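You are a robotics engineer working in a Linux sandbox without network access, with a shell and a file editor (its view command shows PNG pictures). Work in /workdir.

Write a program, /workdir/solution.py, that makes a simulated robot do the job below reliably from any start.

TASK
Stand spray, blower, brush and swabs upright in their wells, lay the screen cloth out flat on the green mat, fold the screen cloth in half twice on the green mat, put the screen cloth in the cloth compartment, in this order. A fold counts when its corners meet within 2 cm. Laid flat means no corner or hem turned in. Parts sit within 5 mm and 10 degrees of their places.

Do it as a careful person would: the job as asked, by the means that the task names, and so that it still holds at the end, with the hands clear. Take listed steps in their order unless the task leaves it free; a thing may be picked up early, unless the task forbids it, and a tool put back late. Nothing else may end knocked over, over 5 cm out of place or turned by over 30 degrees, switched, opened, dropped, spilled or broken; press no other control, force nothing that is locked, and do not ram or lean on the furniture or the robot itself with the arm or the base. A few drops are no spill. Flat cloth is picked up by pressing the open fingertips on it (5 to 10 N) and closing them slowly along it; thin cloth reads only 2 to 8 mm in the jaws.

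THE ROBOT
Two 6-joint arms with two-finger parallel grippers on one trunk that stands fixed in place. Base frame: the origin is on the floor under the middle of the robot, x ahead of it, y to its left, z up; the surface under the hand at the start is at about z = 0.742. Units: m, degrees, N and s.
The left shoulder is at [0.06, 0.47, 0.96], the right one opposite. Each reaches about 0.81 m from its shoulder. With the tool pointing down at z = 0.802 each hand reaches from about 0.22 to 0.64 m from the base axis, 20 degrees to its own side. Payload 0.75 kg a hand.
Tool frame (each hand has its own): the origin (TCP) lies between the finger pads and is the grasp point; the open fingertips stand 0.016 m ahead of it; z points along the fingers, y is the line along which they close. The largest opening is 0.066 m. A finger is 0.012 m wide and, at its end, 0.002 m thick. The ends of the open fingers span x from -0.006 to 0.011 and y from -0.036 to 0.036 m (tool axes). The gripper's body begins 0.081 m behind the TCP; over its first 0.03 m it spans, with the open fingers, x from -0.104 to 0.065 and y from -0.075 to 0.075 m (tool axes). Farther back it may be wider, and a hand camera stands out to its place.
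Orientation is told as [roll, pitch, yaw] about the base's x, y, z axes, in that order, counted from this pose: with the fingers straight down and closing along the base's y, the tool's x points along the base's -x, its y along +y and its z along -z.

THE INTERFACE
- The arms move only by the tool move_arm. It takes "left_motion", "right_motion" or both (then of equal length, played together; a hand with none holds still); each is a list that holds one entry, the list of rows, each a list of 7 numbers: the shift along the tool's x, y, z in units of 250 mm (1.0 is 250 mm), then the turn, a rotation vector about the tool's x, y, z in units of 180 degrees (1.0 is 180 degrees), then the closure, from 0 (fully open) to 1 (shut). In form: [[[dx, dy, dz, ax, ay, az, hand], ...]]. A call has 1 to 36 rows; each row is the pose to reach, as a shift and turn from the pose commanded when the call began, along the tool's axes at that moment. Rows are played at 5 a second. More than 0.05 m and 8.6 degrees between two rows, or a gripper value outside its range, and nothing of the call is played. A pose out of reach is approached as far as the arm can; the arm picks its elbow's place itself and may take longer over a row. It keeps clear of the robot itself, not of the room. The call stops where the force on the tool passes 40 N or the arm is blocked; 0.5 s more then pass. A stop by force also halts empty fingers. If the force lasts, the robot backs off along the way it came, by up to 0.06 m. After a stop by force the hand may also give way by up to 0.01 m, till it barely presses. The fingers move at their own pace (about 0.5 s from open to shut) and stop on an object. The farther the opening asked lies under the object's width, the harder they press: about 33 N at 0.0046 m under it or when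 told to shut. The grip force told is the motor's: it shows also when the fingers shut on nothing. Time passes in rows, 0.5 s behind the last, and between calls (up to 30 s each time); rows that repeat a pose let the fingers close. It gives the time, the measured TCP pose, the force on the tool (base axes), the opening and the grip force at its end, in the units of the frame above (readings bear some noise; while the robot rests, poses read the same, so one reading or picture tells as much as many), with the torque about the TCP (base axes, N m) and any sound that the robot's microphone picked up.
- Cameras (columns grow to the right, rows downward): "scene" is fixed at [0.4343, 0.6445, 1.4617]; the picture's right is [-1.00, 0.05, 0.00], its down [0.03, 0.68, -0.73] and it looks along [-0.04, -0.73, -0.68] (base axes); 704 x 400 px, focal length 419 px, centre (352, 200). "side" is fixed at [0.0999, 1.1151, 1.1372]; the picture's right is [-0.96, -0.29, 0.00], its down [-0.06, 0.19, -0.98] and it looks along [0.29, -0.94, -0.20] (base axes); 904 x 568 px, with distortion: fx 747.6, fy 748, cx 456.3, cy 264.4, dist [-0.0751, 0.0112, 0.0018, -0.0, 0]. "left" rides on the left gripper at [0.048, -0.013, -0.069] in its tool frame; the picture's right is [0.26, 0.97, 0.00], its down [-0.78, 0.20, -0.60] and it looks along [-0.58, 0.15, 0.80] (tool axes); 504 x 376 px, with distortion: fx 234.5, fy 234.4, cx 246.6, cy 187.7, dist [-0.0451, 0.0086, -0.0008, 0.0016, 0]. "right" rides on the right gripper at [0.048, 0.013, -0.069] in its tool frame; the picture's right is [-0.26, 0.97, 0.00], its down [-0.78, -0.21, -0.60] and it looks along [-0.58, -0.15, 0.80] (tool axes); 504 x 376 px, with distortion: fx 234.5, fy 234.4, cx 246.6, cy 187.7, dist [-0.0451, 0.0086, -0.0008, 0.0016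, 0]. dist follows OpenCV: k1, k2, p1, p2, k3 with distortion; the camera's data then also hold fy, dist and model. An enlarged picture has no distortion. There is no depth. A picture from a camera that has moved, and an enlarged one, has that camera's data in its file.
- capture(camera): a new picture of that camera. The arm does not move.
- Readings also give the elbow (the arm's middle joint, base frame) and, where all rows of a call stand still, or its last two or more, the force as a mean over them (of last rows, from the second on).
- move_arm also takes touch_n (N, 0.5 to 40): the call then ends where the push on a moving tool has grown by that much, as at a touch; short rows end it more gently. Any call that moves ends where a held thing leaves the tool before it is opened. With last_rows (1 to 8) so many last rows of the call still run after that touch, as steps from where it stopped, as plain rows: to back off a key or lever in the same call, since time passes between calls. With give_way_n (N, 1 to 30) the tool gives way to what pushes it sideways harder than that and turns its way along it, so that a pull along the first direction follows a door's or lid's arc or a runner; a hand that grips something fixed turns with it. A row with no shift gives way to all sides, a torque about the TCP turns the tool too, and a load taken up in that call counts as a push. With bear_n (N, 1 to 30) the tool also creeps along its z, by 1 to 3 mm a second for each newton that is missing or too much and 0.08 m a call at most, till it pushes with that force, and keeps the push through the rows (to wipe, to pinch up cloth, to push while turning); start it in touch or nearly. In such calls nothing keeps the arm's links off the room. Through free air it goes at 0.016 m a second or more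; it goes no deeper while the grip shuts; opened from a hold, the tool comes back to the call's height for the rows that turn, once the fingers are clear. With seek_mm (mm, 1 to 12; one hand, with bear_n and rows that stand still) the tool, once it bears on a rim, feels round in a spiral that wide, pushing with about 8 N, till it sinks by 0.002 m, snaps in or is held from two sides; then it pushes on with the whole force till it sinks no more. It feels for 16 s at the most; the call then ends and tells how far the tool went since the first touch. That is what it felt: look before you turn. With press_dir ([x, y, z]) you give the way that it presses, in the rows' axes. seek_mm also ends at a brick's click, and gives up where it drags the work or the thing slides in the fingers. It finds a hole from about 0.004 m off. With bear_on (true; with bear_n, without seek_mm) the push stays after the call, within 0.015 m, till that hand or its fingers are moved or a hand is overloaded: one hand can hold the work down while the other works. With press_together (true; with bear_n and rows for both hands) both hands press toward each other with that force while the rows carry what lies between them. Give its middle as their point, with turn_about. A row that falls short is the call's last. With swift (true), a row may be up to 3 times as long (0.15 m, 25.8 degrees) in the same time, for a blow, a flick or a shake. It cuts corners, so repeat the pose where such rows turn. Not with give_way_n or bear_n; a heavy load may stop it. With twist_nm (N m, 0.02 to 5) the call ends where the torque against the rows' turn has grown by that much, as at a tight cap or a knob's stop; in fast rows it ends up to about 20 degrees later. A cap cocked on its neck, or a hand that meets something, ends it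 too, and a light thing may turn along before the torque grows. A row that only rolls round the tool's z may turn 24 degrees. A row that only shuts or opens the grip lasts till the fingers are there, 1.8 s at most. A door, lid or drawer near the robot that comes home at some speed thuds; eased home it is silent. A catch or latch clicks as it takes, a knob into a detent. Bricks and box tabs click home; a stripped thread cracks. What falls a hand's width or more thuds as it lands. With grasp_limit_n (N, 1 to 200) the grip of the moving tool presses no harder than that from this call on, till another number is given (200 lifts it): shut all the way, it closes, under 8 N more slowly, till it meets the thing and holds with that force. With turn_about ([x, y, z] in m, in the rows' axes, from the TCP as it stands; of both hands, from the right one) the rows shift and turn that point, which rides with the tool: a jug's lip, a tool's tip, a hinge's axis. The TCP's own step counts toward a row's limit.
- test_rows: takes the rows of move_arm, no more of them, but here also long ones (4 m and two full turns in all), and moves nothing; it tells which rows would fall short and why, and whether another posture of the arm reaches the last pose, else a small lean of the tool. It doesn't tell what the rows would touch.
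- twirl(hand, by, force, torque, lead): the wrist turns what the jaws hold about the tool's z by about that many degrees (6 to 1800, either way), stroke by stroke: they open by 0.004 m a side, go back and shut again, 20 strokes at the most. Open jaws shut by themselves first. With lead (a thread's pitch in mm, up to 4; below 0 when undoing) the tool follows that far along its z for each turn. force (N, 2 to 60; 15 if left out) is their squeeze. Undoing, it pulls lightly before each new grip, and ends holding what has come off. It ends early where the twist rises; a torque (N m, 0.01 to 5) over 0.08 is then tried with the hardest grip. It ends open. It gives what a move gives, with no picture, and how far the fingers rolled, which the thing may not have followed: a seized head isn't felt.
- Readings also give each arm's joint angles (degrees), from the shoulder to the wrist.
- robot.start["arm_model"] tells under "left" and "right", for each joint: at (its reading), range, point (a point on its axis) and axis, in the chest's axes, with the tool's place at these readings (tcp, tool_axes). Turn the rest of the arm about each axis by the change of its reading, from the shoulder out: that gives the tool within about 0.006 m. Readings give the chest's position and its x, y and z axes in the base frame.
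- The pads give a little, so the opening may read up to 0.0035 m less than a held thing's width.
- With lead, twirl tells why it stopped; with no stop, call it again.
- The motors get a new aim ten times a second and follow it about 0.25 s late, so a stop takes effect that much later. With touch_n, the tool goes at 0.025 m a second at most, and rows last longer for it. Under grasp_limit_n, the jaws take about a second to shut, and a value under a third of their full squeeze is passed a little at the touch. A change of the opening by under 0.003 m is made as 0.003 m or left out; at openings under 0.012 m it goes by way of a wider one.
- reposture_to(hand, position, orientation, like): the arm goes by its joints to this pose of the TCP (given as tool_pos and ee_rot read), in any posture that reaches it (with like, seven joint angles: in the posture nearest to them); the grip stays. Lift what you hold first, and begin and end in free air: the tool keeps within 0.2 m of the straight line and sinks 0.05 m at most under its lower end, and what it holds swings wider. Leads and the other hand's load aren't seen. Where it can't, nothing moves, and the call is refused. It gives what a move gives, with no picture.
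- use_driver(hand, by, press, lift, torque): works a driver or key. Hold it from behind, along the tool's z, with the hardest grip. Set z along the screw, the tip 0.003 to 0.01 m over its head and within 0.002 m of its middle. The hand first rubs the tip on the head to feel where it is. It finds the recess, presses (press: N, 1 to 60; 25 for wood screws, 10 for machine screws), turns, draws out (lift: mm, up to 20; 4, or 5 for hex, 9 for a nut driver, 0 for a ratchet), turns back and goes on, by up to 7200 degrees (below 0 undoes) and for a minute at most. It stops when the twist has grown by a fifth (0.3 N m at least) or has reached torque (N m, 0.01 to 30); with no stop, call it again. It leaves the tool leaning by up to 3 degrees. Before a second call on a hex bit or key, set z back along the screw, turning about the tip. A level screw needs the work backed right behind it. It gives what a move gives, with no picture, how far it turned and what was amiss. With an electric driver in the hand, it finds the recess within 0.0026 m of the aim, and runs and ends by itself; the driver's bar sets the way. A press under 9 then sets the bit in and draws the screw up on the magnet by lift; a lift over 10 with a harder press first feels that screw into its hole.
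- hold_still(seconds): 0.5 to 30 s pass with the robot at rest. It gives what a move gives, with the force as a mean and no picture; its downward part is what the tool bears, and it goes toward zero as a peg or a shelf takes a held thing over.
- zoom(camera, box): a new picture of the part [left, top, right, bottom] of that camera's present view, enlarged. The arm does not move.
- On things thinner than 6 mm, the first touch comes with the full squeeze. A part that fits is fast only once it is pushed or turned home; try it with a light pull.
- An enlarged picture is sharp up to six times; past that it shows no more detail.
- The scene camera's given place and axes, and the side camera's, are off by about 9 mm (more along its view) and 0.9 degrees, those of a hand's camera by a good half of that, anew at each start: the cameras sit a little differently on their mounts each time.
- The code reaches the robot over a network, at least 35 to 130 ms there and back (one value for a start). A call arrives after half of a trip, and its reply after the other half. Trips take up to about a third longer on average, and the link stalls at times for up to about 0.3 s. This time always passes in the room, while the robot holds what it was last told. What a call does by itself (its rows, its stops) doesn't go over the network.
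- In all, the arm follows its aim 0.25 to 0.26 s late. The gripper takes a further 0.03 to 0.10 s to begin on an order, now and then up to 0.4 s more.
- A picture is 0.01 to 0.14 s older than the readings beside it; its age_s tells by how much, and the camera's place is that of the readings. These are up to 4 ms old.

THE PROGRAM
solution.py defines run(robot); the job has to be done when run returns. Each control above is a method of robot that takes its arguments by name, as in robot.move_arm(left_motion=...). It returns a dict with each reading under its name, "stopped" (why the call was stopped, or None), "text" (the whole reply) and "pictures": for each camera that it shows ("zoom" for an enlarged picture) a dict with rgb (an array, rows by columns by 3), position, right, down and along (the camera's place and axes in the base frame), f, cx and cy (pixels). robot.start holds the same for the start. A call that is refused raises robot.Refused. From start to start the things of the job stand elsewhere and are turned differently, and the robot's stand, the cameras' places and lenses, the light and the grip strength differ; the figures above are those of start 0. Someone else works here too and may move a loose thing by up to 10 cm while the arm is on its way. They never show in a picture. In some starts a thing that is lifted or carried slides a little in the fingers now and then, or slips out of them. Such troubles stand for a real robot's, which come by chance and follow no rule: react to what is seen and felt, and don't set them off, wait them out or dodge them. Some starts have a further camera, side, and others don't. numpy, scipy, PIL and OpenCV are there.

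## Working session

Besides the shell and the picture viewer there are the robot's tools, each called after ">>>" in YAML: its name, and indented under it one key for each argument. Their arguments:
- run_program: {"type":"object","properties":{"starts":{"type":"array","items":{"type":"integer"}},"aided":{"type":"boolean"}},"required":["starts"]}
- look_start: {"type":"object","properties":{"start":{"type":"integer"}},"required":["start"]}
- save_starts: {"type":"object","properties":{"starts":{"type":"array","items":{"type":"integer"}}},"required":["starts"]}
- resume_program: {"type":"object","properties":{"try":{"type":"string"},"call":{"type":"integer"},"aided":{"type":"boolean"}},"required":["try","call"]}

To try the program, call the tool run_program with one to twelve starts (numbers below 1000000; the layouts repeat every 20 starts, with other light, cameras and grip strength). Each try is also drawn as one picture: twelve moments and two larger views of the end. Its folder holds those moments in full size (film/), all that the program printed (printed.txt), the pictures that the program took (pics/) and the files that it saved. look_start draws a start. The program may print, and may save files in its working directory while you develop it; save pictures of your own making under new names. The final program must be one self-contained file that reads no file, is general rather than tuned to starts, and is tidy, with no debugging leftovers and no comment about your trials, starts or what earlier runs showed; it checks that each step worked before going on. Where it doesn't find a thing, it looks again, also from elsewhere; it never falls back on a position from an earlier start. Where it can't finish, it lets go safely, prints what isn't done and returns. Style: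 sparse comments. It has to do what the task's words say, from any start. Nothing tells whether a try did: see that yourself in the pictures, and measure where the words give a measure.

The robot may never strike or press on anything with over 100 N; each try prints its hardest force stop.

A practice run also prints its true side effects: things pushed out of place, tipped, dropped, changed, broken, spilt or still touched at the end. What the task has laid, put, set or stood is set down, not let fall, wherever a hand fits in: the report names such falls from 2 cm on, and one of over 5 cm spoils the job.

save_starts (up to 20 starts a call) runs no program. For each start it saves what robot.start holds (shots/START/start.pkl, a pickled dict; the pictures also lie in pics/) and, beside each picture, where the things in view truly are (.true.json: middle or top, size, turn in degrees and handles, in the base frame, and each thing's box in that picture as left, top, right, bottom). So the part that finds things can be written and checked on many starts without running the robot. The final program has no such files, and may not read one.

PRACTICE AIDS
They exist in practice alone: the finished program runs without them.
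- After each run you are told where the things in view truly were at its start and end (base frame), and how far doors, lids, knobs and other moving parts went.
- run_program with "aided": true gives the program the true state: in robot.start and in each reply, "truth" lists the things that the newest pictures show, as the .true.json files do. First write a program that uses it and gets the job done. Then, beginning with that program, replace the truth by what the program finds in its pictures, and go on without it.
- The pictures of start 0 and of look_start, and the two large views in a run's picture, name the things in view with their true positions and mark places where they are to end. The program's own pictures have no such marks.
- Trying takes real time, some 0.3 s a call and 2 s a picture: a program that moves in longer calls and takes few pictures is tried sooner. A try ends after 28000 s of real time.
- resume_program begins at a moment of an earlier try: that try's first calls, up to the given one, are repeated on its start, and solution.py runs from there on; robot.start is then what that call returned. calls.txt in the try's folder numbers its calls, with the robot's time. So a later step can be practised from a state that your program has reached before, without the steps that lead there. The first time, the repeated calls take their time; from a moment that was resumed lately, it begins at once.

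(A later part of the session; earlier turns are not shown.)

```bash
cd /workdir && cat src/g_cloth.py
```

```text
# ---------------------------------------------------------------- spreading the cloth

PINCH = 0.046
PINCH_FORCE = 7
HALF = CLOTH / 2
SIGN = {"left": 1, "right": -1}
ROUNDS = 10
# The fingertips' x from the mat's middle and their height as the cloth hangs and as it is laid.
HANG = (-0.1, 0.315)
LAY = [(-0.22, 0.295), (-0.16, 0.263), (0.08, 0.048), (0.118, 0.01)]


def other_than(side):
    return HANDS[side == "left"]


class Fingers:
    """The two hands as they take, carry and put down cloth."""

    def __init__(self, rig, obstacles):
        self.rig, self.arms, self.obstacles = rig, rig.arms, obstacles

    def holding(self):
        return [side for side in HANDS if self.arms[side].closure > 0.9]

    def tip(self, side):
        return tip_of(self.arms[side].pose)

    def pose(self, side, xy, z, yaw):
        """The pose with the fingertips there."""
        pose = self.arms[side].reach(at(xy, z), yaw, ahead=TIP)
        if pose is None:
            raise Lost
        return pose

    def choose(self, side, hems, keys=lambda way: (), swings=(0, 20, -20, 40, -40), opening=PINCH):
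        """The cost and pose of the best pinch on one of these hems from which the key points can be reached."""
        arm, choices = self.arms[side], []
        for (cost, point, way), swing, turn in itertools.product(hems, swings, (90, -90)):
            closing = bearing(way) + swing
            pose = arm.level(at(point + way * opening / 2 - towards(closing) * opening / 2, CLOTH_Z), closing + turn)
            if pose is None or room([pose, raised(pose, 0.05)], opening, self.obstacles) < 0.006:
                continue
            route = [pose, arm.reach(pose[0] + 0.12 * UP, closing + turn)]
            route += [arm.reach(key, closing + turn + more, ahead=TIP) for key, more in keys(way)]
            if all(route):
                rolls = np.array([wrap(arm.yaw(step) - arm.outward(step[0])) for step in route])
                if abs(np.diff(rolls)).max() < 170:
                    choices.append((cost + abs(swing) / 20 + lean_of(pose) / 20 + abs(rolls).max() / 120, pose))
        return min(choices, key=lambda choice: choice[0], default=None)

    def touch(self, sheet, poses, opening=PINCH, height=0.002):
        """Checks from close by that the cloth is still there, and presses the open fingertips on it."""
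        rig = self.rig
        rig.move(speed=0.22, closures=dict.fromkeys(poses, 1 - opening / JAW),
                 **{side: self.arms[side].above(pose, 0.12) for side, pose in poses.items()})
        if sheet:
            poses = {side: (pose[0] + at(sheet.shift_in(rig.look(side), tip_of(pose)[:2]), 0), pose[1])
                     for side, pose in poses.items()}
        stopped = rig.move(speed=0.14, **{side: raised(pose, height + 0.02) for side, pose in poses.items()})
        rig.settle(*poses, within=0.0015)
        if stopped or any(norm(self.arms[side].pose[0] - self.arms[side].goal[0]) > 0.008 for side in poses):
            raise Lost
        rig.move(speed=0.06, relax=False, **{side: raised(pose, height) for side, pose in poses.items()})
        for side in poses:
            rig.press(side, PINCH_FORCE, bear_on=True)

    def pinch(self, sheet, poses, opening=PINCH, height=0.002):
        self.touch(sheet, poses, opening, height)
        for side in poses:
            for rows in (6, 2, 2):
                if not self.rig.press(side, PINCH_FORCE, 0.0, rows=rows):
                    break
        self.carry(0.08, **{side: raised(self.arms[side].goal, 0.025) for side in poses})
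        log("pinched", [(side, self.arms[side].gap) for side in poses])

    def scoop(self, sheet, point, way, keys):
        """Takes all layers at an edge with the right hand: one finger stays on them, the other sweeps in."""
        arm = self.arms["right"]
        choice = self.choose("right", [(0, point + way * (PINCH / 2 - 0.006), way)], keys, (0,))
        if choice is None:
            raise Lost
        axes = rotation(np.radians(-3) * at(left_of(way), 0)) @ choice[1][1]
        self.touch(sheet, {"right": (tip_of(choice[1]) - TIP * axes[:, 2], axes)})
        position, axes = arm.aim
        plan = [(arm.inverse(position + at(way, 0) * PINCH / 2 * part, axes, arm.wanted), arm.closure + (1 - arm.closure) * part)
                for part in np.arange(1, 9) / 8]
        if self.rig.send({"right": plan}, bear_n=PINCH_FORCE, press_dir=(-UP @ axes).tolist()):
            self.rig.press("right", PINCH_FORCE, 0.0, rows=2)
        arm.aim = (at(arm.aim[0], arm.forward(arm.joints)[0][2]), arm.aim[1])
        arm.goal, arm.wanted, arm.aim_known = arm.pose, arm.joints, False
        return arm.yaw(choice[1])

    def carry(self, speed, **routes):
        stopped = self.rig.move(speed=speed, **routes)
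        if stopped or any(self.arms[side].gap < 0.0006 for side in routes):
            raise Lost

    def release(self, *sides, opening=0.03):
        if sides:
            self.rig.jaws(dict.fromkeys(sides, opening), rows=3)
            self.rig.lift(*sides)

    def put_down(self):
        """Lays down whatever still hangs from a hand, and lifts both hands clear."""
        self.release(*[side for side in self.holding() if self.arms[side].gap < 0.0006])
        sides = self.holding()
        high = [side for side in sides if self.tip(side)[2] > MAT_Z + 0.04]
        if len(sides) == 1 and high:
            self.rig.park(other_than(sides[0]))
        routes = {side: self.arms[side].reach(np.array([0.5, SIGN[side] * 0.08 - 0.03, MAT_Z + 0.015]),
                                              self.arms[side].yaw(self.arms[side].goal), ahead=TIP) for side in high}
        if routes and all(routes.values()):
            self.rig.move(**routes)
        self.release(*sides)
        self.rig.lift(*HANDS)


class Spreader:
    """Works the cloth out of its heap until it lies flat on the mat."""

    def __init__(self, fingers, mat):
        self.fingers, self.rig, self.mat = fingers, fingers.rig, mat
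        self.around, self.trail = mat.point([-0.1, 0.22]), None

    def look(self):
        sheet = see_cloth(self.rig, self.around, [side for side in HANDS if side not in self.fingers.holding()])
        self.around = sheet.centre
        note("look", self.rig, sheet)
        return sheet

    def is_flat(self, sheet):
        return (sheet.fills((CLOTH, CLOTH), 0.012) and abs(sheet.box.yaw) < 15
                and (abs(self.mat.local(sheet.box.corners())) < self.mat.size / 2).all())

    def draw_out(self, sheet, corner):
        """Hangs the cloth up by a corner, or else by its middle, and draws it out. Gives the hand that holds it."""
        if corner:
            hems, inward, swings = corner.hems(), corner.inward, (0, 20, -20)
        else:
            depth = cv2.distanceTransform(sheet.mask.astype(np.uint8), cv2.DIST_L2, 3)
            middle = sheet.grid.xy[np.unravel_index(depth.argmax(), depth.shape)]
            hems, inward, swings = [(0, middle, way) for way in towards(np.arange(0, 180, 30)).T], None, (0,)
        spot, choices = hems[0][1], []
        for side, sign in SIGN.items():
            turn = 0 if inward is None else wrap(-90 * sign - bearing(inward))
            top, end = np.array([0.35, -0.1 * sign]), np.array([0.35, 0.27 * sign])
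            keys = [(at(spot, 0.9), 0), (at((spot + top) / 2, 1.1), turn / 2), (at(top, 1.15), turn),
                    (at(end - [0, 0.03 * sign], 0.775), turn), (at(end, 0.758), turn)]
            choice = self.fingers.choose(side, hems, lambda way: keys, swings)
            if choice:
                choices.append((choice[0], side, choice[1], keys))
        if not choices:
            return None
        _, side, pose, keys = min(choices, key=lambda choice: choice[0])
        self.rig.park(other_than(side))
        self.fingers.pinch(sheet if corner else None, {side: pose}, height=0.002 if corner else 0.012)
        self.around = keys[-1][0][:2] - [0, 0.22 * SIGN[side]]
        yaw = self.rig.arms[side].yaw(pose)
        self.fingers.carry(0.19, **{side: [self.fingers.pose(side, key, key[2], yaw + turn) for key, turn in keys]})
        self.trail = np.array([0, -SIGN[side]])
        return side

    def lay_points(self, side, span, steps):
        """Fingertip places, from steps of (x from the mat's middle, height), with the hands this far apart."""
        return [at(self.mat.point([x, -0.11 + span * (side == "left")]), MAT_Z + height) for x, height in steps]

    def plan_lay(self, hems, held=None):
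        """The cost, the pinches and the turn that bring two places on the cloth side by side; or None."""
        line = hems["left"][0][1] - hems["right"][0][1]
        turn, poses = wrap(self.mat.yaw + 90 - bearing(line)), {}
        cost = abs(turn) / 60
        if line[1] < -0.05:
            return None
        for side in HANDS:
            keys = [(point, turn) for point in self.lay_points(side, norm(line), [HANG] + LAY)]
            if side == held:
                continue
            choice = self.fingers.choose(side, hems[side], lambda way: keys)
            if choice is None:
                return None
            cost, poses[side] = cost + choice[0], choice[1]
        return cost, poses, turn

    def yaw_for(self, side, yaw, points):
        """The yaw nearest to this one that the hand can have at all these points."""
        for change in sorted(range(-180, 180, 15), key=abs):
            if all(self.rig.arms[side].reach(point, yaw + change, ahead=TIP) for point in points):
                return yaw + change
        raise Lost

    def lay(self, sheet, poses, turn):
        """Hangs the cloth up between both hands, pulls it taut and lays it down from near to far."""
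        fingers, arms = self.fingers, self.rig.arms
        fingers.pinch(sheet, poses)
        self.around = self.mat.point([-0.03, 0.03])
        span = norm(fingers.tip("left") - fingers.tip("right"))
        yaws = {side: self.yaw_for(side, arm.yaw(arm.goal) + turn, self.lay_points(side, span, [HANG] + LAY))
                for side, arm in arms.items()}

        def routes(steps):
            return {side: [fingers.pose(side, point, point[2], yaws[side]) for point in self.lay_points(side, span, steps)]
                    for side in HANDS}

        fingers.carry(0.17, **{side: [arms[side].above(arms[side].goal, 0.06)] + route for side, route in routes([HANG]).items()})
        for _ in range(2):
            self.rig.press("right", 2, rows=15, way=-at(self.mat.axes[1], 0))
            span, before = norm(fingers.tip("left") - fingers.tip("right")) - 0.002, span
            if span < before + 0.035:
                break
        log("span", span, [arm.gap for arm in arms.values()])
        note("hung", self.rig)
        fingers.carry(0.17, **routes(LAY[:1]))
        fingers.carry(0.14, **routes(LAY[1:]))
        self.trail = -self.mat.axes[0]

    def lag(self, sheet, point):
        """How far a point lies from the end that hung lowest. That end is a true corner, and not a fold."""
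        return np.inf if self.trail is None else (sheet.outline @ self.trail).max() - point @ self.trail

    def lay_by_best(self, sheet, pairs, held=None):
        """Lays the cloth by the best of these pairs of holds, given as (cost, left one, right one)."""
        def plans():
            for cost, left, right in sorted(pairs, key=lambda pair: pair[0])[:60]:
                line = left.point - right.point
                plan = self.plan_lay({"left": left.hems(-line), "right": right.hems(line)}, held)
                if plan:
                    yield cost + plan[0], *plan[1:], cost, left, right

        plan = min(itertools.islice(plans(), 6), key=lambda plan: plan[0], default=None)
        if plan:
            log("pair", held, round(plan[0], 2), round(plan[3], 2), [(type(h).__name__, h.point, round(h.flaw, 2)) for h in plan[4:]], "turn", round(plan[2]))
            self.lay(sheet, *plan[1:3])
        return bool(plan)

    def lay_by_hem(self, sheet, held=None):
        """Lays the cloth by two holds that look like the ends of one hem, if there are such."""
        holds, spread, pairs = sheet.holds(), sheet.area / CLOTH ** 2, []
        ends = {side: [Hold(self.fingers.tip(side)[:2])] if side == held else holds for side in HANDS}
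        for left, right in itertools.product(*ends.values()):
            span = norm(left.point - right.point)
            if not 0.21 < span < CLOTH + 0.015:
                continue
            trailing = any(self.lag(sheet, hold.point) < 0.05 and (held or isinstance(hold, Vertex)) for hold in (left, right))
            if spread > 0.78 or trailing and (held or spread > 0.55):
                sag = sheet.gap_to(np.linspace(left.point, right.point, 12)[2:-2]).max()
                if sag < 0.03:
                    pairs.append((2 * (left.flaw + right.flaw) + sag / 0.012 + abs(CLOTH - 0.01 - span) / 0.04 - trailing, left, right))
        return self.lay_by_best(sheet, pairs, held)

    def widen(self, held):
        """With a corner in hand, lays the cloth by a hem near the opposite corner, then by the next corner."""
        sheet, anchor = self.look(), Hold(self.fingers.tip(held)[:2])
        reach = norm(sheet.outline - anchor.point)
        log("widen", held, reach.max())
        if reach.max() < 1.19 * CLOTH:
            return
        pairs = []
        for hold in sheet.holds(0.02):
            aside = norm(hold.point - sheet.outline[reach.argmax()])
            if abs(aside - 0.085) < 0.035:
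                cost = abs(aside - 0.08) / 0.02 + 2 * hold.flaw - norm(hold.point - anchor.point) / 0.03
                pairs.append((cost, *(anchor, hold)[::SIGN[held]]))
        if self.lay_by_best(sheet, pairs, held):
            self.fingers.release(other_than(held))
            self.lay_by_hem(self.look(), held)

    def spread(self):
        for _ in range(ROUNDS):
            sheet = self.look()
            if self.is_flat(sheet):
                return sheet
            try:
                if not self.lay_by_hem(sheet):
                    if self.trail is None:
                        corners = [(v.flaw - 4 * norm(v.point - sheet.centre), v) for v in sheet.vertices if v.flaw < CLEAN]
                    else:
                        corners = [(v.flaw + self.lag(sheet, v.tip) / 0.025, v) for v in sheet.vertices if self.lag(sheet, v.tip) < 0.06]
                    corners = [v for _, v in sorted(corners, key=lambda corner: corner[0])]
                    log("draw", self.trail, [(v.point, round(v.flaw, 2)) for v in corners])
                    held = next(filter(None, (self.draw_out(sheet, corner) for corner in corners + [None])), None)
                    if held:
                        self.widen(held)
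            except Lost:
                log("LOST", traceback.format_exc().split("\n")[-8:-2])
                if any(self.fingers.tip(side)[2] > MAT_Z + 0.06 for side in self.fingers.holding()):
                    self.trail = None
            self.fingers.put_down()
        raise GiveUp("the cloth could not be laid flat")
```

```bash
cd /workdir && cat src/h_folds.py dev/x22.py dev/xlib.py dev/devtools.py dev/x18.py dev/build.py
```

```text
# ---------------------------------------------------------------- folding and stowing the cloth

# Parts of the way and heights of the fingertips in the first fold and in the second.
FIRST_ARC = [(0.1, 0.04), (0.42, 0.125), (0.58, 0.125), (0.93, 0.04), (1.0, 0.018)]
SECOND_ARC = [(0.1, 0.04), (0.42, 0.11), (0.58, 0.11), (0.93, 0.045), (1.0, 0.025)]


def arc(start, end, steps):
    return [at(start + (end - start) * part, MAT_Z + height) for part, height in steps]


class Folder:
    """Folds the flat cloth from near to far, then from right to left, and slides it into the case."""

    def __init__(self, fingers, mat, packer):
        self.fingers, self.rig, self.mat, self.packer = fingers, fingers.rig, mat, packer

    def fold_first(self, sheet):
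        box, poses, ends = sheet.box, {}, {}
        for side, sign in SIGN.items():
            near, far = (box.point(box.size / 2 * (x, sign)) for x in (-1, 1))
            start, ends[side] = near - 0.012 * sign * box.axes[1], far - 0.012 * sign * box.axes[1] - 0.02 * box.axes[0]
            keys = [(point, 0) for point in arc(start, ends[side], FIRST_ARC)]
            choice = self.fingers.choose(side, [(0, start, box.axes[0])], lambda way: keys, (0,))
            if choice is None:
                raise Lost
            poses[side] = choice[1]
        self.fingers.pinch(sheet, poses)
        self.fingers.carry(0.1, **{side: [self.fingers.pose(side, point, point[2], self.rig.arms[side].yaw(pose))
                                          for point in arc(self.fingers.tip(side)[:2], ends[side], FIRST_ARC)]
                                   for side, pose in poses.items()})
        self.rig.settle(*HANDS)
        self.fingers.release(*HANDS)
        strip = see_cloth(self.rig, box.point([HALF / 2, 0]), distance=0.4, z=CLOTH_Z + 0.002)
        note("strip", self.rig, strip)
        return strip

    def fold_second(self, strip):
        box = strip.box
        near, far = (box.point([0, sign * box.size[1] / 2]) for sign in (-1, 1))
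        self.rig.park("left")
        yaw = self.fingers.scoop(strip, near, box.axes[1], lambda way: [(point, 0) for point in arc(near, far, SECOND_ARC)])
        start = self.fingers.tip("right")[:2]
        end = far - box.axes[1] * ((start - near) @ box.axes[1] + 0.008)
        self.fingers.carry(0.1, right=[self.fingers.pose("right", point, point[2], yaw) for point in arc(start, end, SECOND_ARC)])
        log("second", start, near, end, self.rig.arms["right"].gap)
        self.fingers.release("right", opening=0.045)
        packet = see_cloth(self.rig, box.point([0, HALF / 2]), distance=0.36, z=CLOTH_Z + 0.004)
        note("packet", self.rig, packet)
        return packet

    def stow(self, packet):
        self.packer.find_case()
        box, case = packet.box, self.packer.case
        near, turn = box.point([0, -box.size[1] / 2]), case.yaw - box.yaw

        def keys(depth):
            end = -box.size[1] / 2 + depth + 0.015
            points = [(case.point([COMPARTMENT[0], y]), z) for y, z in ((0.255, 0.82), (0.125, 0.83), (0.015, 0.83), (end, 0.8), (end, 0.77))]
            return [(at(near + depth * box.axes[1], 0.78), 0)] + [(at(xy, z), turn) for xy, z in points]

        yaw = self.fingers.scoop(packet, near, box.axes[1], lambda way: keys(0.04))
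        depth = (self.fingers.tip("right")[:2] - near) @ box.axes[1]
        self.fingers.carry(0.09, right=[self.fingers.pose("right", point, point[2], yaw + more) for point, more in keys(depth)])
        self.fingers.release("right", opening=0.04)
        packet = see_cloth(self.rig, case.point(COMPARTMENT), ["right"], 0.3, FLOOR_Z + 0.005)
        note("stowed", self.rig, packet)
        log("off", case.local(packet.box.centre) - COMPARTMENT, packet.box.yaw - case.yaw)
        return packet
X = np.array([1., 0]); Y = np.array([0, 1.])
def own(rig, s, r=.045):
    return cv2.resize(rig.look_at(s, tip_of(rig.arms[s].pose) + r * np.array(list(itertools.product((-1, 1), repeat=3))) * [1, 1, .5], 1.0).rgb, (300, 224), interpolation=cv2.INTER_AREA)
def shut2(F, sides, opening, follow=None, force=7):
    rig = F.rig
    for s in sides:
        for r in (6, 2, 2):
            if not rig.press(s, force, 0.0, rows=r): break
    g = {s: rig.arms[s].goal for s in sides}; g0 = [rig.arms[s].gap for s in sides]
    rig.move(speed=.05, **{s: raised(g[s], .003) for s in sides})
    rig.move(speed=.08, **{s: raised(g[s], .025) for s in sides}); log('shut', g0, [rig.arms[s].gap for s in sides])
def unpinch(F, side, way, opening, force=3):
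    rig = F.rig; arm = rig.arms[side]; rig.press(side, force, rows=4)
    p, ax = arm.aim; c0 = arm.closure
    plan = [(arm.inverse(p - at(way, 0) * opening / 2 * t, ax, arm.wanted), c0 + (1 - opening / JAW - c0) * t) for t in np.arange(1, 9) / 8]
    t0 = tip_of(arm.pose); r = rig.send({side: plan}, bear_n=force, press_dir=(-UP @ ax).tolist())
    arm.aim = (at(arm.aim[0], arm.forward(arm.joints)[0][2]), arm.aim[1]); arm.goal, arm.wanted, arm.aim_known = arm.pose, arm.joints, False
    log('unpinch', side, r, tip_of(arm.pose) - t0, arm.gap)
def near_lay(rig, F, S, name, inner, opening, along=.014):
    sheet = S.look(); box = sheet.box; poses = {}; mat = S.mat
    for side, sign in SIGN.items():
        v = sheet.nearest(box.point(box.size / 2 * (-1, sign))); i = int(np.argmax(np.array(v.normals) @ X)); way = v.normals[i]
        poses[side] = F.choose(side, [(0, v.point + along * v.edges[i] + way * (inner - opening / 2), way)], swings=(0,), opening=opening)[1]
    F.touch(None, poses, opening); shut2(F, HANDS, opening); ims = [own(rig, s) for s in HANDS]
    yaws = {s: round(rig.arms[s].yaw(poses[s]) / 90) * 90 for s in HANDS}; span = norm(F.tip('left') - F.tip('right')); ell = .294 - inner
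    def routes(steps): return {s: [F.pose(s, p, p[2], yaws[s]) for p in S.lay_points(s, span, steps)] for s in HANDS}
    F.carry(.17, **routes([(-.08, .12), (.1, ell + .03)]))
    rig.press('right', 2, rows=8, way=-at(Y, 0)); span = norm(F.tip('left') - F.tip('right')) - .002; log('span', span); note('hung', rig)
    end = .14 - ell
    F.carry(.17, **routes([(.19, ell + .025)])); F.carry(.14, **routes([(.145, ell - .007), (end + .038, .045), (end, .012), (end, .004)])); ims += [own(rig, s) for s in HANDS]
    for s in HANDS: unpinch(F, s, X, opening + .008)
    ims += [own(rig, s) for s in HANDS]; rig.lift(*HANDS); save(name + '.png', np.hstack(ims))
def spine_fold(rig, F, S, name, opening=.04, inset=.014):
    sheet = S.look(); box = sheet.box; poses = {}
    for side, sign in SIGN.items():
        a, b = (sheet.nearest(box.point(box.size / 2 * (x, sign))).point for x in (-1, 1))
        poses[side] = F.choose(side, [(0, (a + b) / 2 - sign * inset * box.axes[1], box.axes[0])], swings=(0,), opening=opening)[1]
    F.touch(None, poses, opening); shut2(F, HANDS, opening); ims = [own(rig, s) for s in HANDS]; note('tent', rig)
    yaws = {s: round(rig.arms[s].yaw(poses[s]) / 90) * 90 for s in HANDS}; span = norm(F.tip('left') - F.tip('right')); ell = .147 - opening / 2
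    def routes(steps): return {s: [F.pose(s, p, p[2], yaws[s]) for p in S.lay_points(s, span, steps)] for s in HANDS}
    F.carry(.12, **routes([(0, ell + .03)])); rig.press('right', 2, rows=8, way=-at(Y, 0)); span = norm(F.tip('left') - F.tip('right')) - .002; note('hung', rig)
    F.carry(.12, **routes([(.07, ell + .02), (.02, ell - .005), (.02 - ell + .02, .04), (.02 - ell - .02, .012)])); ims += [own(rig, s) for s in HANDS]
    rig.jaws(dict.fromkeys(HANDS, .03), rows=3); ims += [own(rig, s) for s in HANDS]; rig.lift(*HANDS); save(name + '.png', np.hstack(ims))
    S.look()
def run(robot):
  try:
    rig, th = adopt(robot, '/workdir/runs/039_start32/items.ckpt', 323); mat = th['mat']; P = packer_of(rig, th)
    F = Fingers(rig, P.obstacles(None)); S = Spreader(F, mat); S.around = np.array([.44, -.1])
    near_lay(rig, F, S, 't00', .046, .036); spine_fold(rig, F, S, 't01')
  except Exception: log(traceback.format_exc())
def any_level(arm,xy,closing,z=CLOTH_Z):
    ps=[p for p in (arm.level(at(xy,z),closing+90),arm.level(at(xy,z),closing-90)) if p]
    return min(ps,key=lambda p:abs(wrap(arm.yaw(p)-arm.outward(p[0])))+2*lean_of(p)) if ps else None
def touch(rig,side,pose,opening,force):
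    rig.lift(side)
    rig.move(speed=.22,closures={side:1-opening/JAW},**{side:[rig.arms[side].above(pose,.1),raised(pose,.03)]}); rig.settle(side,within=.002)
    rig.move(speed=.08,relax=False,**{side:raised(pose,.002)})
    if force: rig.press(side,force)
def slide(rig,side,shift,force,speed=.05):
    a=rig.arms[side]; n=int(np.ceil(norm(shift)/speed*5)); g=a.goal; R=a.aim[1]
    r=rig.follow({side:[(g[0]+at(shift,0)*k/n,g[1]) for k in range(1,n+1)]},relax=False,**(dict(bear_n=force,press_dir=(-R[2]).tolist()) if force else {}))
    a.aim=(at(a.aim[0],a.forward(a.joints)[0][2]),a.aim[1]) if force else a.aim; a.aim_known=False
    log('slide',r,a.pose[0],a.goal[0],rig.reply[side+'_contact_force'])
def peek(rig,name,cam,p,r=.05):
    save(name+'.png',rig.look_at(cam,np.array(p)+r*np.array(list(itertools.product((-1,1),(-1,1),(0,.6)))),1.0).rgb); log(name,true_corners(rig).tolist(),[a.gap for a in rig.arms.values()],rig.robot.time)
def shut(rig,side,force=7,rows=6):
    for k in range(3):
        if not rig.press(side,force,0.0,rows=rows if k==0 else 2): break
    log('shut',side,rig.arms[side].gap)
def shake(rig,bases,vec,n=3):
    rig.follow({s:[(b[0]+np.array(vec)*k,b[1]) for k in (1,-1)*n+(0,0)] for s,b in bases.items()},swift=True)
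def edge_spot(v,toward,inner,opening,s=.012):
    i=int(np.argmax(np.array(v.edges)@unit(toward))); n=v.normals[i]
    return v.point+n*(inner-opening/2)+v.edges[i]*s, bearing(n)
def pinch2(rig,poses,opening,force=7):
    rig.move(speed=0.22, closures=dict.fromkeys(poses, 1 - opening / JAW),
             **{side: [rig.arms[side].above(pose, 0.12), raised(pose, 0.03)] for side, pose in poses.items()})
    rig.settle(*poses, within=0.0015)
    rig.move(speed=0.08, relax=False, **{side: raised(pose, 0.002) for side, pose in poses.items()})
    for side in poses: rig.press(side, force, bear_on=True)
    for side in poses: shut(rig,side,force)
def forces(rig,tag): log(tag,[(rig.reply[s+'_contact_force'],rig.arms[s].pose[0].round(3).tolist(),rig.arms[s].gap) for s in HANDS],rig.robot.time)
def variant():
    n=int(open('/workdir/tmp/variant').read()); open('/workdir/tmp/variant','w').write(str(n+1)); log('VARIANT',n); return n
def scoop(rig,side,way,shift,force,rows=8):
    a=rig.arms[side]; aim=a.aim; c0=a.closure
    plan=[(a.inverse(aim[0]+at(way,0)*shift*k/rows,aim[1],a.wanted),c0+(1-c0)*k/rows) for k in range(1,rows+1)]
    r=rig.send({side:plan},bear_n=force,press_dir=(-UP@aim[1]).tolist())
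    if not r: a.aim=(at(a.aim[0],a.forward(a.joints)[0][2]),a.aim[1])
    a.goal,a.wanted,a.aim_known=a.pose,a.joints,False
    if r: rig.press(side,force,0.0,rows=2)
    log('scoop',r,a.gap,tip_of(a.pose))
def scoop_at(rig,side,edge,way,opening,out=.006,tilt=3,force=7,z=CLOTH_Z):
    a=rig.arms[side]; pose=any_level(a,edge+way*(opening/2-out),bearing(way),z); t=tip_of(pose)
    ax=rotation(-np.radians(tilt)*at(left_of(way),0))@pose[1]; pose=(t-TIP*ax[:,2],ax)
    touch(rig,side,pose,opening,force); scoop(rig,side,way,opening/2,force); return a.yaw(pose)
def packer_of(rig,th):
    P=Packer(rig,th['mat'])
    for it in P.items: it.packed=True
    P.set_case(th['case']); return P
def cloth_part(rig,mat,P,stage=0,around=None):
    P.heap=np.zeros((0,3)); F=Fingers(rig,P.obstacles(None)); S=Spreader(F,mat); D=Folder(F,mat,P); ck=lambda n:checkpoint(n,rig,mat=mat,case=P.case)
    if around is not None: S.around=np.array(around)
    sheet=S.spread() if stage==0 else S.look()
    if stage<1: ck('flat')
    if stage<2: sheet=D.fold_first(sheet); ck('strip')
    if stage<3: sheet=D.fold_second(sheet); ck('packet')
    D.stow(sheet); rig.park()
import pickle, time, os, traceback
np.set_printoptions(linewidth=200, suppress=True, precision=3)
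class Spy:
    """dev wrapper: counts calls, keeps truth"""
    def __init__(s, robot, n0=0):
        s._r = robot; s.start = robot.start; s.Refused = robot.Refused; s.n = n0; s.truth = {}; s.time = 0
        s._note(robot.start)
    def _note(s, r):
        for t in r.get('truth') or []: s.truth[t['name']] = t
        s.time = r.get('time_s', s.time)
    def __getattr__(s, name):
        if name.startswith('_'): raise AttributeError(name)
        f = getattr(s._r, name)
        def g(**k):
            s.n += 1
            r = f(**k); s._note(r)
            if r.get('stopped'): log('   [%d] %s stopped: %s' % (s.n, name, r['stopped']))
            odd = [l for l in r['text'].split('\n') if not l.startswith(('left_', 'right_', 'left joints', 'right joints', 'chest', 'time', 'taken', 'stopped')) and 'times;' not in l and 'so far' not in l and 'truth' not in l]
            if odd and name != 'test_rows': log('   [%d] %s note: %s' % (s.n, name, ' | '.join(odd)[:300]))
            return r
        return g
def checkpoint(name, rig, **things):
    spy = rig.robot; rig.robot = None
    pickle.dump(dict(rig=rig.__dict__ | dict(arms={k: a.__dict__ for k, a in rig.arms.items()}), n=spy.n, start=spy.start,
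                     things={k: (type(v).__name__, v.__dict__) for k, v in things.items()}), open(name + '.ckpt', 'wb'))
    rig.robot = spy
    log('CHECKPOINT', name, 'call', spy.n, 'time', spy.time)
def restore(path, robot):
    D = pickle.load(open(path, 'rb'))
    def make(cls, d):
        o = object.__new__(cls); o.__dict__.update(d); return o
    rig = make(Rig, D['rig']); rig.arms = {k: make(Arm, a) for k, a in rig.arms.items()}
    rig.robot = Spy(robot, D['n']); rig.robot.start = D['start']
    return rig, {k: make(globals()[c], d) for k, (c, d) in D['things'].items()}
def save(name, rgb): cv2.imwrite(name, np.ascontiguousarray(rgb[..., ::-1]))

import builtins
T0=time.time()
def log(*a):
    with open('log.txt','a') as f: builtins.print(*a,file=f)
print=log
NOTE=[0]
TN=dict(spray='spray bottle',blower='air blower',brush='dust brush',swabs='swab tube')
def note_item(tag,rig,item,place=None,view=None,rating=None,case=None,well=None):
    t=rig.robot.truth.get(TN[item.name],{}); foot,axis=place or (item.foot,item.axis)
    if view is not None:
        im=cv2.resize(np.ascontiguousarray(view.rgb),None,fx=2,fy=2,interpolation=cv2.INTER_CUBIC)
        pts=foot+item.edges(foot,axis,view)[0]@upright_to(axis).T
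        if case is not None:
            loc,_=case.rims([item],False); pts=np.r_[pts,np.c_[case.point(loc[:,:2]),np.full(len(loc),case.z)]]
        for q in view.project(pts)*2+.5: cv2.circle(im,tuple(np.int32(q.clip(-1e4,1e4)*16).tolist()),12,(255,255,0),-1,cv2.LINE_AA,4)
        save(tag+'_'+item.name+'.png',im)
    log(tag,item.name,'c',rig.robot.n,'t',rig.robot.time,'w',round(time.time()-T0),'foot',(foot*1000).round(1),'axis',axis[:2].round(3),'r',None if rating is None else np.round(rating,2),
        '' if well is None else 'off well %s'%((foot-well)*1000).round(1),'true',t.get('centre'),t.get('tilt'),'gap',[a.gap for a in rig.arms.values()])
def note(name,rig,sheet=None,pts=None,**k):
    """dev: picture and truth of this moment"""
    NOTE[0]+=1; tag='n%02d_%s'%(NOTE[0],name)
    if 'item' in k: return note_item(tag,rig,**k)
    if sheet is None:
        if pts is None: pts=np.array([[x,y,z] for x in (.25,.62) for y in (-.3,.12) for z in (.74,1.05 if name=='hung' else .8)])
        save(tag+'.png',rig.look_at('scene',pts,1.0).rgb)
    t=rig.robot.truth.get('screen cloth',{})
    if sheet is not None:
        g=Raster((.2,-.57),(.7,.35),.001); c=sheet.centre
        g=Raster(c-[.22,.26],c+[.22,.26],.001)
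        pts=np.dstack([g.xy,np.full(g.shape,CLOTH_Z)])
        im=g.warp(sheet.views[-1],sheet.views[-1].rgb,CLOTH_Z)*.6
        for v in sheet.views[-2::-1]:
            m=v.shows(pts[::4,::4]); m=cv2.resize(m.astype(np.uint8),g.shape[::-1])>0; im[m]=g.warp(v,v.rgb,CLOTH_Z)[m]
        im=np.ascontiguousarray(im.clip(0,255).astype(np.uint8)); P=lambda p:tuple(int(round(a)) for a in g.cells(p))
        cv2.polylines(im,[g.cells(sheet.outline).round().astype(np.int32)],True,(255,255,255),1)
        for v in sheet.vertices:
            cv2.circle(im,P(v.point),4,(0,255,255),1); cv2.putText(im,'%.1f'%v.flaw,P(v.point+v.inward*.03),0,.5,(0,0,255),2)
        for k,q in enumerate(t.get('own_corners',[])): cv2.circle(im,P(q),3,(255,0,0),-1)
        cv2.putText(im,tag,(3,15),0,.5,(255,255,255),1)
        save(tag+'.png',im); pickle.dump(([v.__dict__ for v in sheet.views],t),open(tag+'.pkl','wb'))
    log(tag,'c',rig.robot.n,'t',rig.robot.time,'w',round(time.time()-T0),t.get('own_corners'),t.get('lies_open'),[a.gap for a in rig.arms.values()],
        '' if sheet is None else ('area %.3f'%(sheet.area/CLOTH**2),sheet.box.size.round(3).tolist()))
def which_start():
    return int(os.getcwd().split('start')[-1].split('_')[0])
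def adopt(robot, ckpt, n0=0):
    """resume anywhere: calibration from a checkpoint, state from robot.start"""
    rig, things = restore(ckpt, robot); rig.robot.n = n0
    rig.take(robot.start)
    for a in rig.arms.values():
        a.wanted = a.joints.copy(); a.goal = a.pose; a.aim = a.forward(a.servo_aim(a.joints, 0))[:2]; a.aim_known = False
        a.closure = 1.0 if a.gap < .012 else float(np.clip(1 - a.gap / JAW, 0, 1))
    return rig, things
def closeup(rig, name, p, side, dist=.17, r=.05):
    rig.lift(side); rig.move(speed=.22, closures={side: 0.0}, **{side: rig.vantage(side, np.array(p, float), dist)})
    save(name + '.png', rig.look_at(side, np.array(p) + r * np.array(list(itertools.product((-1, 1), (-1, 1), (0,)))), 1.0).rgb)
def true_corners(rig): return np.array(rig.robot.truth['screen cloth']['own_corners'])
def run(robot):
  try:
    rig=Rig(Spy(robot)); mat,_=calibrate(rig); checkpoint('cal',rig,mat=mat)
    P=Packer(rig,mat); P.find_case()
    for it in P.items: P.pack(it)
    rig.lift(*HANDS,height=TRAVEL_Z); rig.park(); checkpoint('items',rig,mat=mat,case=P.case)
    cloth_part(rig,mat,P)
  except Exception: log(traceback.format_exc())
import sys,glob
parts=sorted(glob.glob('/workdir/src/[a-y]_*.py'))
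main=sys.argv[1] if len(sys.argv)>1 else '/workdir/src/z_run.py'
lib='\n\n'.join(open(p).read() for p in parts)
open('/workdir/dev/lib.py','w').write(lib+'\nlog=print\ndef note(*a,**k): pass\n')
if main!='lib':
    pre='' if main.endswith('z_run.py') else open('/workdir/dev/devtools.py').read()+'\n\n'+open('/workdir/dev/xlib.py').read()+'\n\n'
    open('/workdir/solution.py','w').write(lib+'\n\n'+pre+open(main).read())
```

```bash
cd /workdir && sed -n 28,90p src/b_arms.py; cat src/c_calibration.py
```

```text
        self.links = norm(np.diff(self.pivots[[1, 2, 4]], axis=0))
        self.span = self.links.sum()
        upper, lower = unit(np.diff(self.pivots[[1, 2, 4]], axis=0))
        self.straight_elbow = self.zero[2] - np.arccos(upper @ lower)
        position, axes = View(start["pictures"][side]).told
        tcp = np.array(start[side + "_tool_pos"])
        self.mount = (self.home[1].T @ (position - tcp), self.home[1].T @ axes)
        self.errors = ERROR_MEAN.copy()
        self.joints = self.zero.copy()
        self.read(start)
        self.wanted = self.joints.copy()
        self.aim = self.forward(self.joints)[:2]
        self.aim_known = False
        self.goal = self.pose
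        self.closure = float(np.clip(1 - self.gap / JAW, 0, 1))

    def forward(self, joints):
        turn, shift, pivots, hinges = np.eye(3), np.zeros(3), [], []
        for pivot, hinge, angle in zip(self.pivots, self.hinges, joints - self.zero):
            pivots.append(turn @ pivot + shift)
            hinges.append(turn @ hinge)
            step = rotation(hinge * angle)
            shift = shift + turn @ (pivot - step @ pivot)
            turn = turn @ step
        return turn @ self.home[0] + shift, turn @ self.home[1], np.array(pivots), np.array(hinges)

    def inverse(self, position, axes, joints):
        stretch = position - self.hand_length * axes[:, 2] - self.shoulder
        position = position - unit(stretch) * max(0.0, norm(stretch) - self.span + 0.001)
        for _ in range(25):
            p, r, pivots, hinges = self.forward(joints)
            miss = np.r_[position - p, turn_between(r, axes)]
            if norm(miss) < 2e-5:
                break
            jacobian = np.vstack([np.cross(hinges, p - pivots).T, hinges.T])
            step = np.linalg.solve(jacobian.T @ jacobian + 1e-5 * np.eye(6), jacobian.T @ miss)
            joints = joints + step * min(1.0, 0.3 / norm(step))
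            joints[2] = max(joints[2], self.straight_elbow + 0.05)
        return joints

    def torques(self, joints):
        tcp, axes, pivots, hinges = self.forward(joints)
        centres = np.array([pivots[0], *((pivots[1:5] + pivots[2:6]) / 2), tcp - axes @ [0.01, 0, 0.095]])
        weights = -9.81 * np.outer([0, 0.8, 0.35, 0.4, 0.12, 0.55], UP)
        return np.array([np.cross(centres[j:] - pivots[j], weights[j:]).sum(0) @ hinges[j] for j in range(6)])

    def servo_aim(self, joints, way):
        """The joint aim that brings the arm to these joints when it moves this way (-1 to 1 for each)."""
        load = self.torques(joints)
        return joints - DROOP[0] - DROOP[1] * load + way * (FRICTION[0] + FRICTION[1] * abs(load))

    def true_pose(self, joints, errors=None, torques=None):
        errors = self.errors if errors is None else errors
        torques = self.torques(joints) if torques is None else torques
        position, axes = self.forward(joints + errors[:6] + errors[6:12] * torques)[:2]
        return position + errors[12:15], axes

    def joints_for(self, pose, seed):
        """The joint readings at which the tool truly has this pose."""
        joints = self.inverse(pose[0] - self.errors[12:15], pose[1], seed + self.errors[:6]) - self.errors[:6]
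        return joints - self.errors[6:12] * self.torques(joints)

    def camera(self, tool, errors=None):
# ---------------------------------------------------------------- calibration on the mat

MAT_SIZE = (0.38, 0.40)
# Tool positions from the mat's middle, with lean and spin, from which the hand cameras see the mat.
SURVEY = {
    "right": [(-0.16, -0.36, 1.02, 0, 50), (-0.02, -0.33, 0.88, 15, 80), (0.08, -0.30, 0.95, -5, 100),
              (0.06, -0.16, 1.04, 0, 70), (-0.08, -0.20, 0.86, 5, 20), (-0.18, -0.14, 0.90, 25, -10),
              (-0.16, -0.02, 1.05, -20, -30), (-0.18, 0.10, 0.93, 5, -85), (-0.04, 0.10, 0.98, 30, -60),
              (-0.12, -0.06, 1.08, -10, 10)],
    "left": [(-0.12, 0.50, 1.00, -10, -65), (0.06, 0.46, 0.96, 10, -75), (0.18, 0.36, 0.97, 40, -95),
             (0.02, 0.30, 1.06, 0, -45), (-0.14, 0.32, 0.95, 5, -5), (-0.20, 0.18, 1.06, -10, 30),
             (-0.18, 0.08, 0.92, 30, 60), (-0.08, 0.08, 0.95, 45, 10), (0.02, 0.16, 0.94, 40, -45),
             (-0.12, 0.24, 1.08, -15, -15)],
}


class Rectangle:
    def __init__(self, centre, yaw, size):
        self.centre, self.yaw, self.size = np.array(centre, float), float(yaw), np.array(size, float)
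        self.axes = np.array([towards(yaw), towards(yaw + 90)])

    @classmethod
    def around(cls, points):
        centre, size, yaw = cv2.minAreaRect(np.float32(points) * 1000)
        swap = round((yaw - wrap(yaw, 90)) / 90) % 2
        return cls(np.array(centre) / 1000, wrap(yaw, 90), np.array(size[::-1] if swap else size) / 1000)

    def point(self, local):
        return self.centre + np.asarray(local) @ self.axes

    def local(self, xy):
        return (np.asarray(xy)[..., :2] - self.centre) @ self.axes.T

    def corners(self, z=None):
        xy = self.point(np.array([[-1, -1], [1, -1], [1, 1], [-1, 1]]) * self.size / 2)
        return xy if z is None else np.c_[xy, np.full(4, z)]


def greenness(view):
    _, red, blue = view.colours(1.0)
    return np.where(abs(red - blue) < 0.5, -(red + blue) / 2, 0.0)


def rough_mat(view):
    grid = Raster((0.15, -0.7), (0.9, 0.5), 0.004)
    green = gaussian_filter(grid.warp(view, greenness(view).clip(-0.05, 0.3), MAT_Z), 1.0)
    wide = cv2.blur(green, (55, 55))
    middle = grid.xy[np.unravel_index(wide.argmax(), grid.shape)]
    distance = abs(grid.xy - middle).max(2)
    inside, outside = np.median(green[distance < 0.12]), np.percentile(green[(distance > 0.24) & (distance < 0.32)], 60)
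    parts = blobs(morph(green > (inside + outside) / 2, cv2.MORPH_OPEN, 13), 0.05 / grid.step ** 2)
    if not parts or inside < outside + 0.06:
        return None
    mat = Rectangle.around(grid.xy[parts[0]])
    return mat if mat.size.min() > 0.3 and mat.size.max() < 0.5 else None


def mat_outline(mat, spots, position):
    """Points on the mat's outline, given as (side, part); near sides show their lower edge."""
    corners = mat.corners()
    side = spots[:, 0].astype(int)
    start, end = corners[side], corners[(side + 1) % 4]
    near = (left_of(end - start) * (position[:2] - start)).sum(1) < 0
    return np.c_[start + (end - start) * spots[:, 1:2], np.where(near, TABLE_Z, MAT_Z)]


def mat_edges(view, mat, reach):
    """Steps from mat to table near the expected outline: rows of (side, part, pixel, normal)."""
    spots = np.array(list(itertools.product(range(4), np.linspace(0.03, 0.97, 40))))
    points = mat_outline(mat, spots, view.position)
    pixels = view.project(points)
    normals = left_of(unit(view.project(mat_outline(mat, spots + [0, 0.002], view.position)) - pixels))
    offsets = np.arange(-reach - 6, reach + 6.1, 0.5)
    lines = pixels[:, None] + offsets[:, None] * normals[:, None]
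    light, green = sample(view.rgb.mean(2), lines), sample(greenness(view), lines)
    k = np.arange(12, len(offsets) - 12)
    inner, outer = k[:, None] - np.arange(6, 13), k[:, None] + np.arange(6, 13)
    dark, bright = light[:, inner].mean(2), light[:, outer].mean(2)
    fits = ((bright > 1.35 * dark) & (green[:, inner].mean(2) > green[:, outer].mean(2) + 0.06)
            & (green[:, outer].mean(2) < 0.07) & (abs(light[:, k + 6] - light[:, k + 12]) < 0.25 * (bright - dark)))
    step = np.where(fits, light[:, k + 2] - light[:, k - 2], 0)
    found = []
    for i in np.flatnonzero(step.max(1) > 6):
        best = k[step[i].argmax()]
        weight = np.diff(light[i, best - 5:best + 6]).clip(0) ** 2
        offset = weight @ (offsets[best - 5:best + 5] + 0.25) / weight.sum()
        found.append(np.r_[spots[i], pixels[i] + offset * normals[i], normals[i]])
    return np.array(found).reshape(-1, 6)


def edge_misses(view, mat, edges, pose):
    pixels = view.project(mat_outline(mat, edges, pose[0]), pose)
    return ((pixels - edges[:, 2:4]) * edges[:, 4:6]).sum(1)


def align_to_mat(view, mat, reaches, spread=(0.03, 0.1)):
    """Fits the view's pose to the mat and gives the edge points that agree with it."""
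    position, axes = view.position, view.axes
    change, edges = np.zeros(6), np.zeros((0, 6))
    for reach in reaches:
        edges = mat_edges(view, mat, reach)
        if len(edges) < 12:
            return edges[:0]

        def misses(x):
            return np.r_[edge_misses(view, mat, edges, (position + x[:3], rotation(x[3:]) @ axes)),
                         x / np.repeat(spread, 3)]
        change = least_squares(misses, change, loss="soft_l1", f_scale=0.5).x
        view.position, view.axes = position + change[:3], rotation(change[3:]) @ axes
    return edges[abs(edge_misses(view, mat, edges, (view.position, view.axes))) < 1.0]


def adjust(rig, mat, views):
    """Fits both arms' error terms and the mat to all edge points at once."""
    count = len(ERROR_MEAN)
    first = np.r_[mat.centre, mat.yaw, mat.size]
    spread = np.r_[ERROR_SPREAD, ERROR_SPREAD, 0.03, 0.03, 3.0, 0.0001, 0.0001]
    mean = np.r_[ERROR_MEAN, ERROR_MEAN, first[:3], MAT_SIZE]
    torques = [rig.arms[view.camera].torques(view.joints) for view in views]

    def unpack(x):
        x = mean + x * spread
        return {"left": x[:count], "right": x[count:2 * count]}, Rectangle(x[-5:-3], x[-3], x[-2:])

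    def pose_of(view, load, errors):
        arm = rig.arms[view.camera]
        return arm.camera(arm.true_pose(view.joints, errors[view.camera], load), errors[view.camera])

    def misses(x):
        errors, guess = unpack(x)
        edge = np.concatenate([edge_misses(view, guess, view.edges, pose_of(view, load, errors))
                               for view, load in zip(views, torques)])
        return np.r_[0.8 * edge / (1 + (edge / 0.7) ** 2) ** 0.25, x]

    now = np.r_[rig.arms["left"].errors, rig.arms["right"].errors, first]
    fit = least_squares(misses, (now - mean) / spread, max_nfev=25)
    errors, mat = unpack(fit.x)
    for side in HANDS:
        rig.arms[side].errors = errors[side]
    for view, load in zip(views, torques):
        view.position, view.axes = pose_of(view, load, errors)
    return mat, float(np.median(abs(fit.fun[:-len(mean)])))


def find_mat(rig):
    mat = rough_mat(rig.look("scene"))
    for y in (-0.35, -0.1):
        if mat is None:
            rig.move(right=rig.vantage("right", np.array([0.46, y, MAT_Z]), 0.55))
            mat = rough_mat(rig.look("right"))
    if mat is None:
        raise GiveUp("the green mat was not found")
    return mat


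def calibrate(rig):
    """Finds the mat, and on it the errors of both arms and of the scene camera."""
    rig.move(**{side: (at(arm.goal[0], max(arm.goal[0][2], 1.02)), arm.goal[1]) for side, arm in rig.arms.items()},
             closures={side: 0.0 for side in HANDS})
    rig.park()
    mat, views = find_mat(rig), []
    for side, spots in SURVEY.items():
        arm = rig.arms[side]
        for dx, dy, z, lean, spin in spots:
            point = at(mat.centre + [dx, dy], z)
            pose = arm.reach(point, arm.outward(point) + spin, least=lean, most=55)
            if pose:
                rig.move(speed=0.22, **{side: pose})
                views.append(rig.look(side))
                views[-1].edges = align_to_mat(views[-1], mat, (50, 12, 3))
        rig.park(side)
    mat, _ = adjust(rig, mat, [view for view in views if len(view.edges)])
    for reach in (5, 2):
        for view in views:
            arm = rig.arms[view.camera]
            view.position, view.axes = arm.camera(arm.true_pose(view.joints))
            view.edges = mat_edges(view, mat, reach)
        mat, miss = adjust(rig, mat, [view for view in views if len(view.edges)])
    if miss > 0.8 or any(sum(len(v.edges) for v in views if v.camera == side) < 200 for side in HANDS):
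        raise GiveUp("the arms could not be calibrated on the mat")
    for arm in rig.arms.values():
        arm.goal = arm.true_pose(arm.wanted)
    scene = rig.look("scene")
    align_to_mat(scene, mat, (28, 8, 3))
    rig.scene = (scene.position, scene.axes)
    scene = rig.look_at("scene", mat.corners(MAT_Z))
    align_to_mat(scene, mat, (8, 3), spread=(0.01, 0.02))
    rig.scene = (scene.position, scene.axes)
    return mat, views
```

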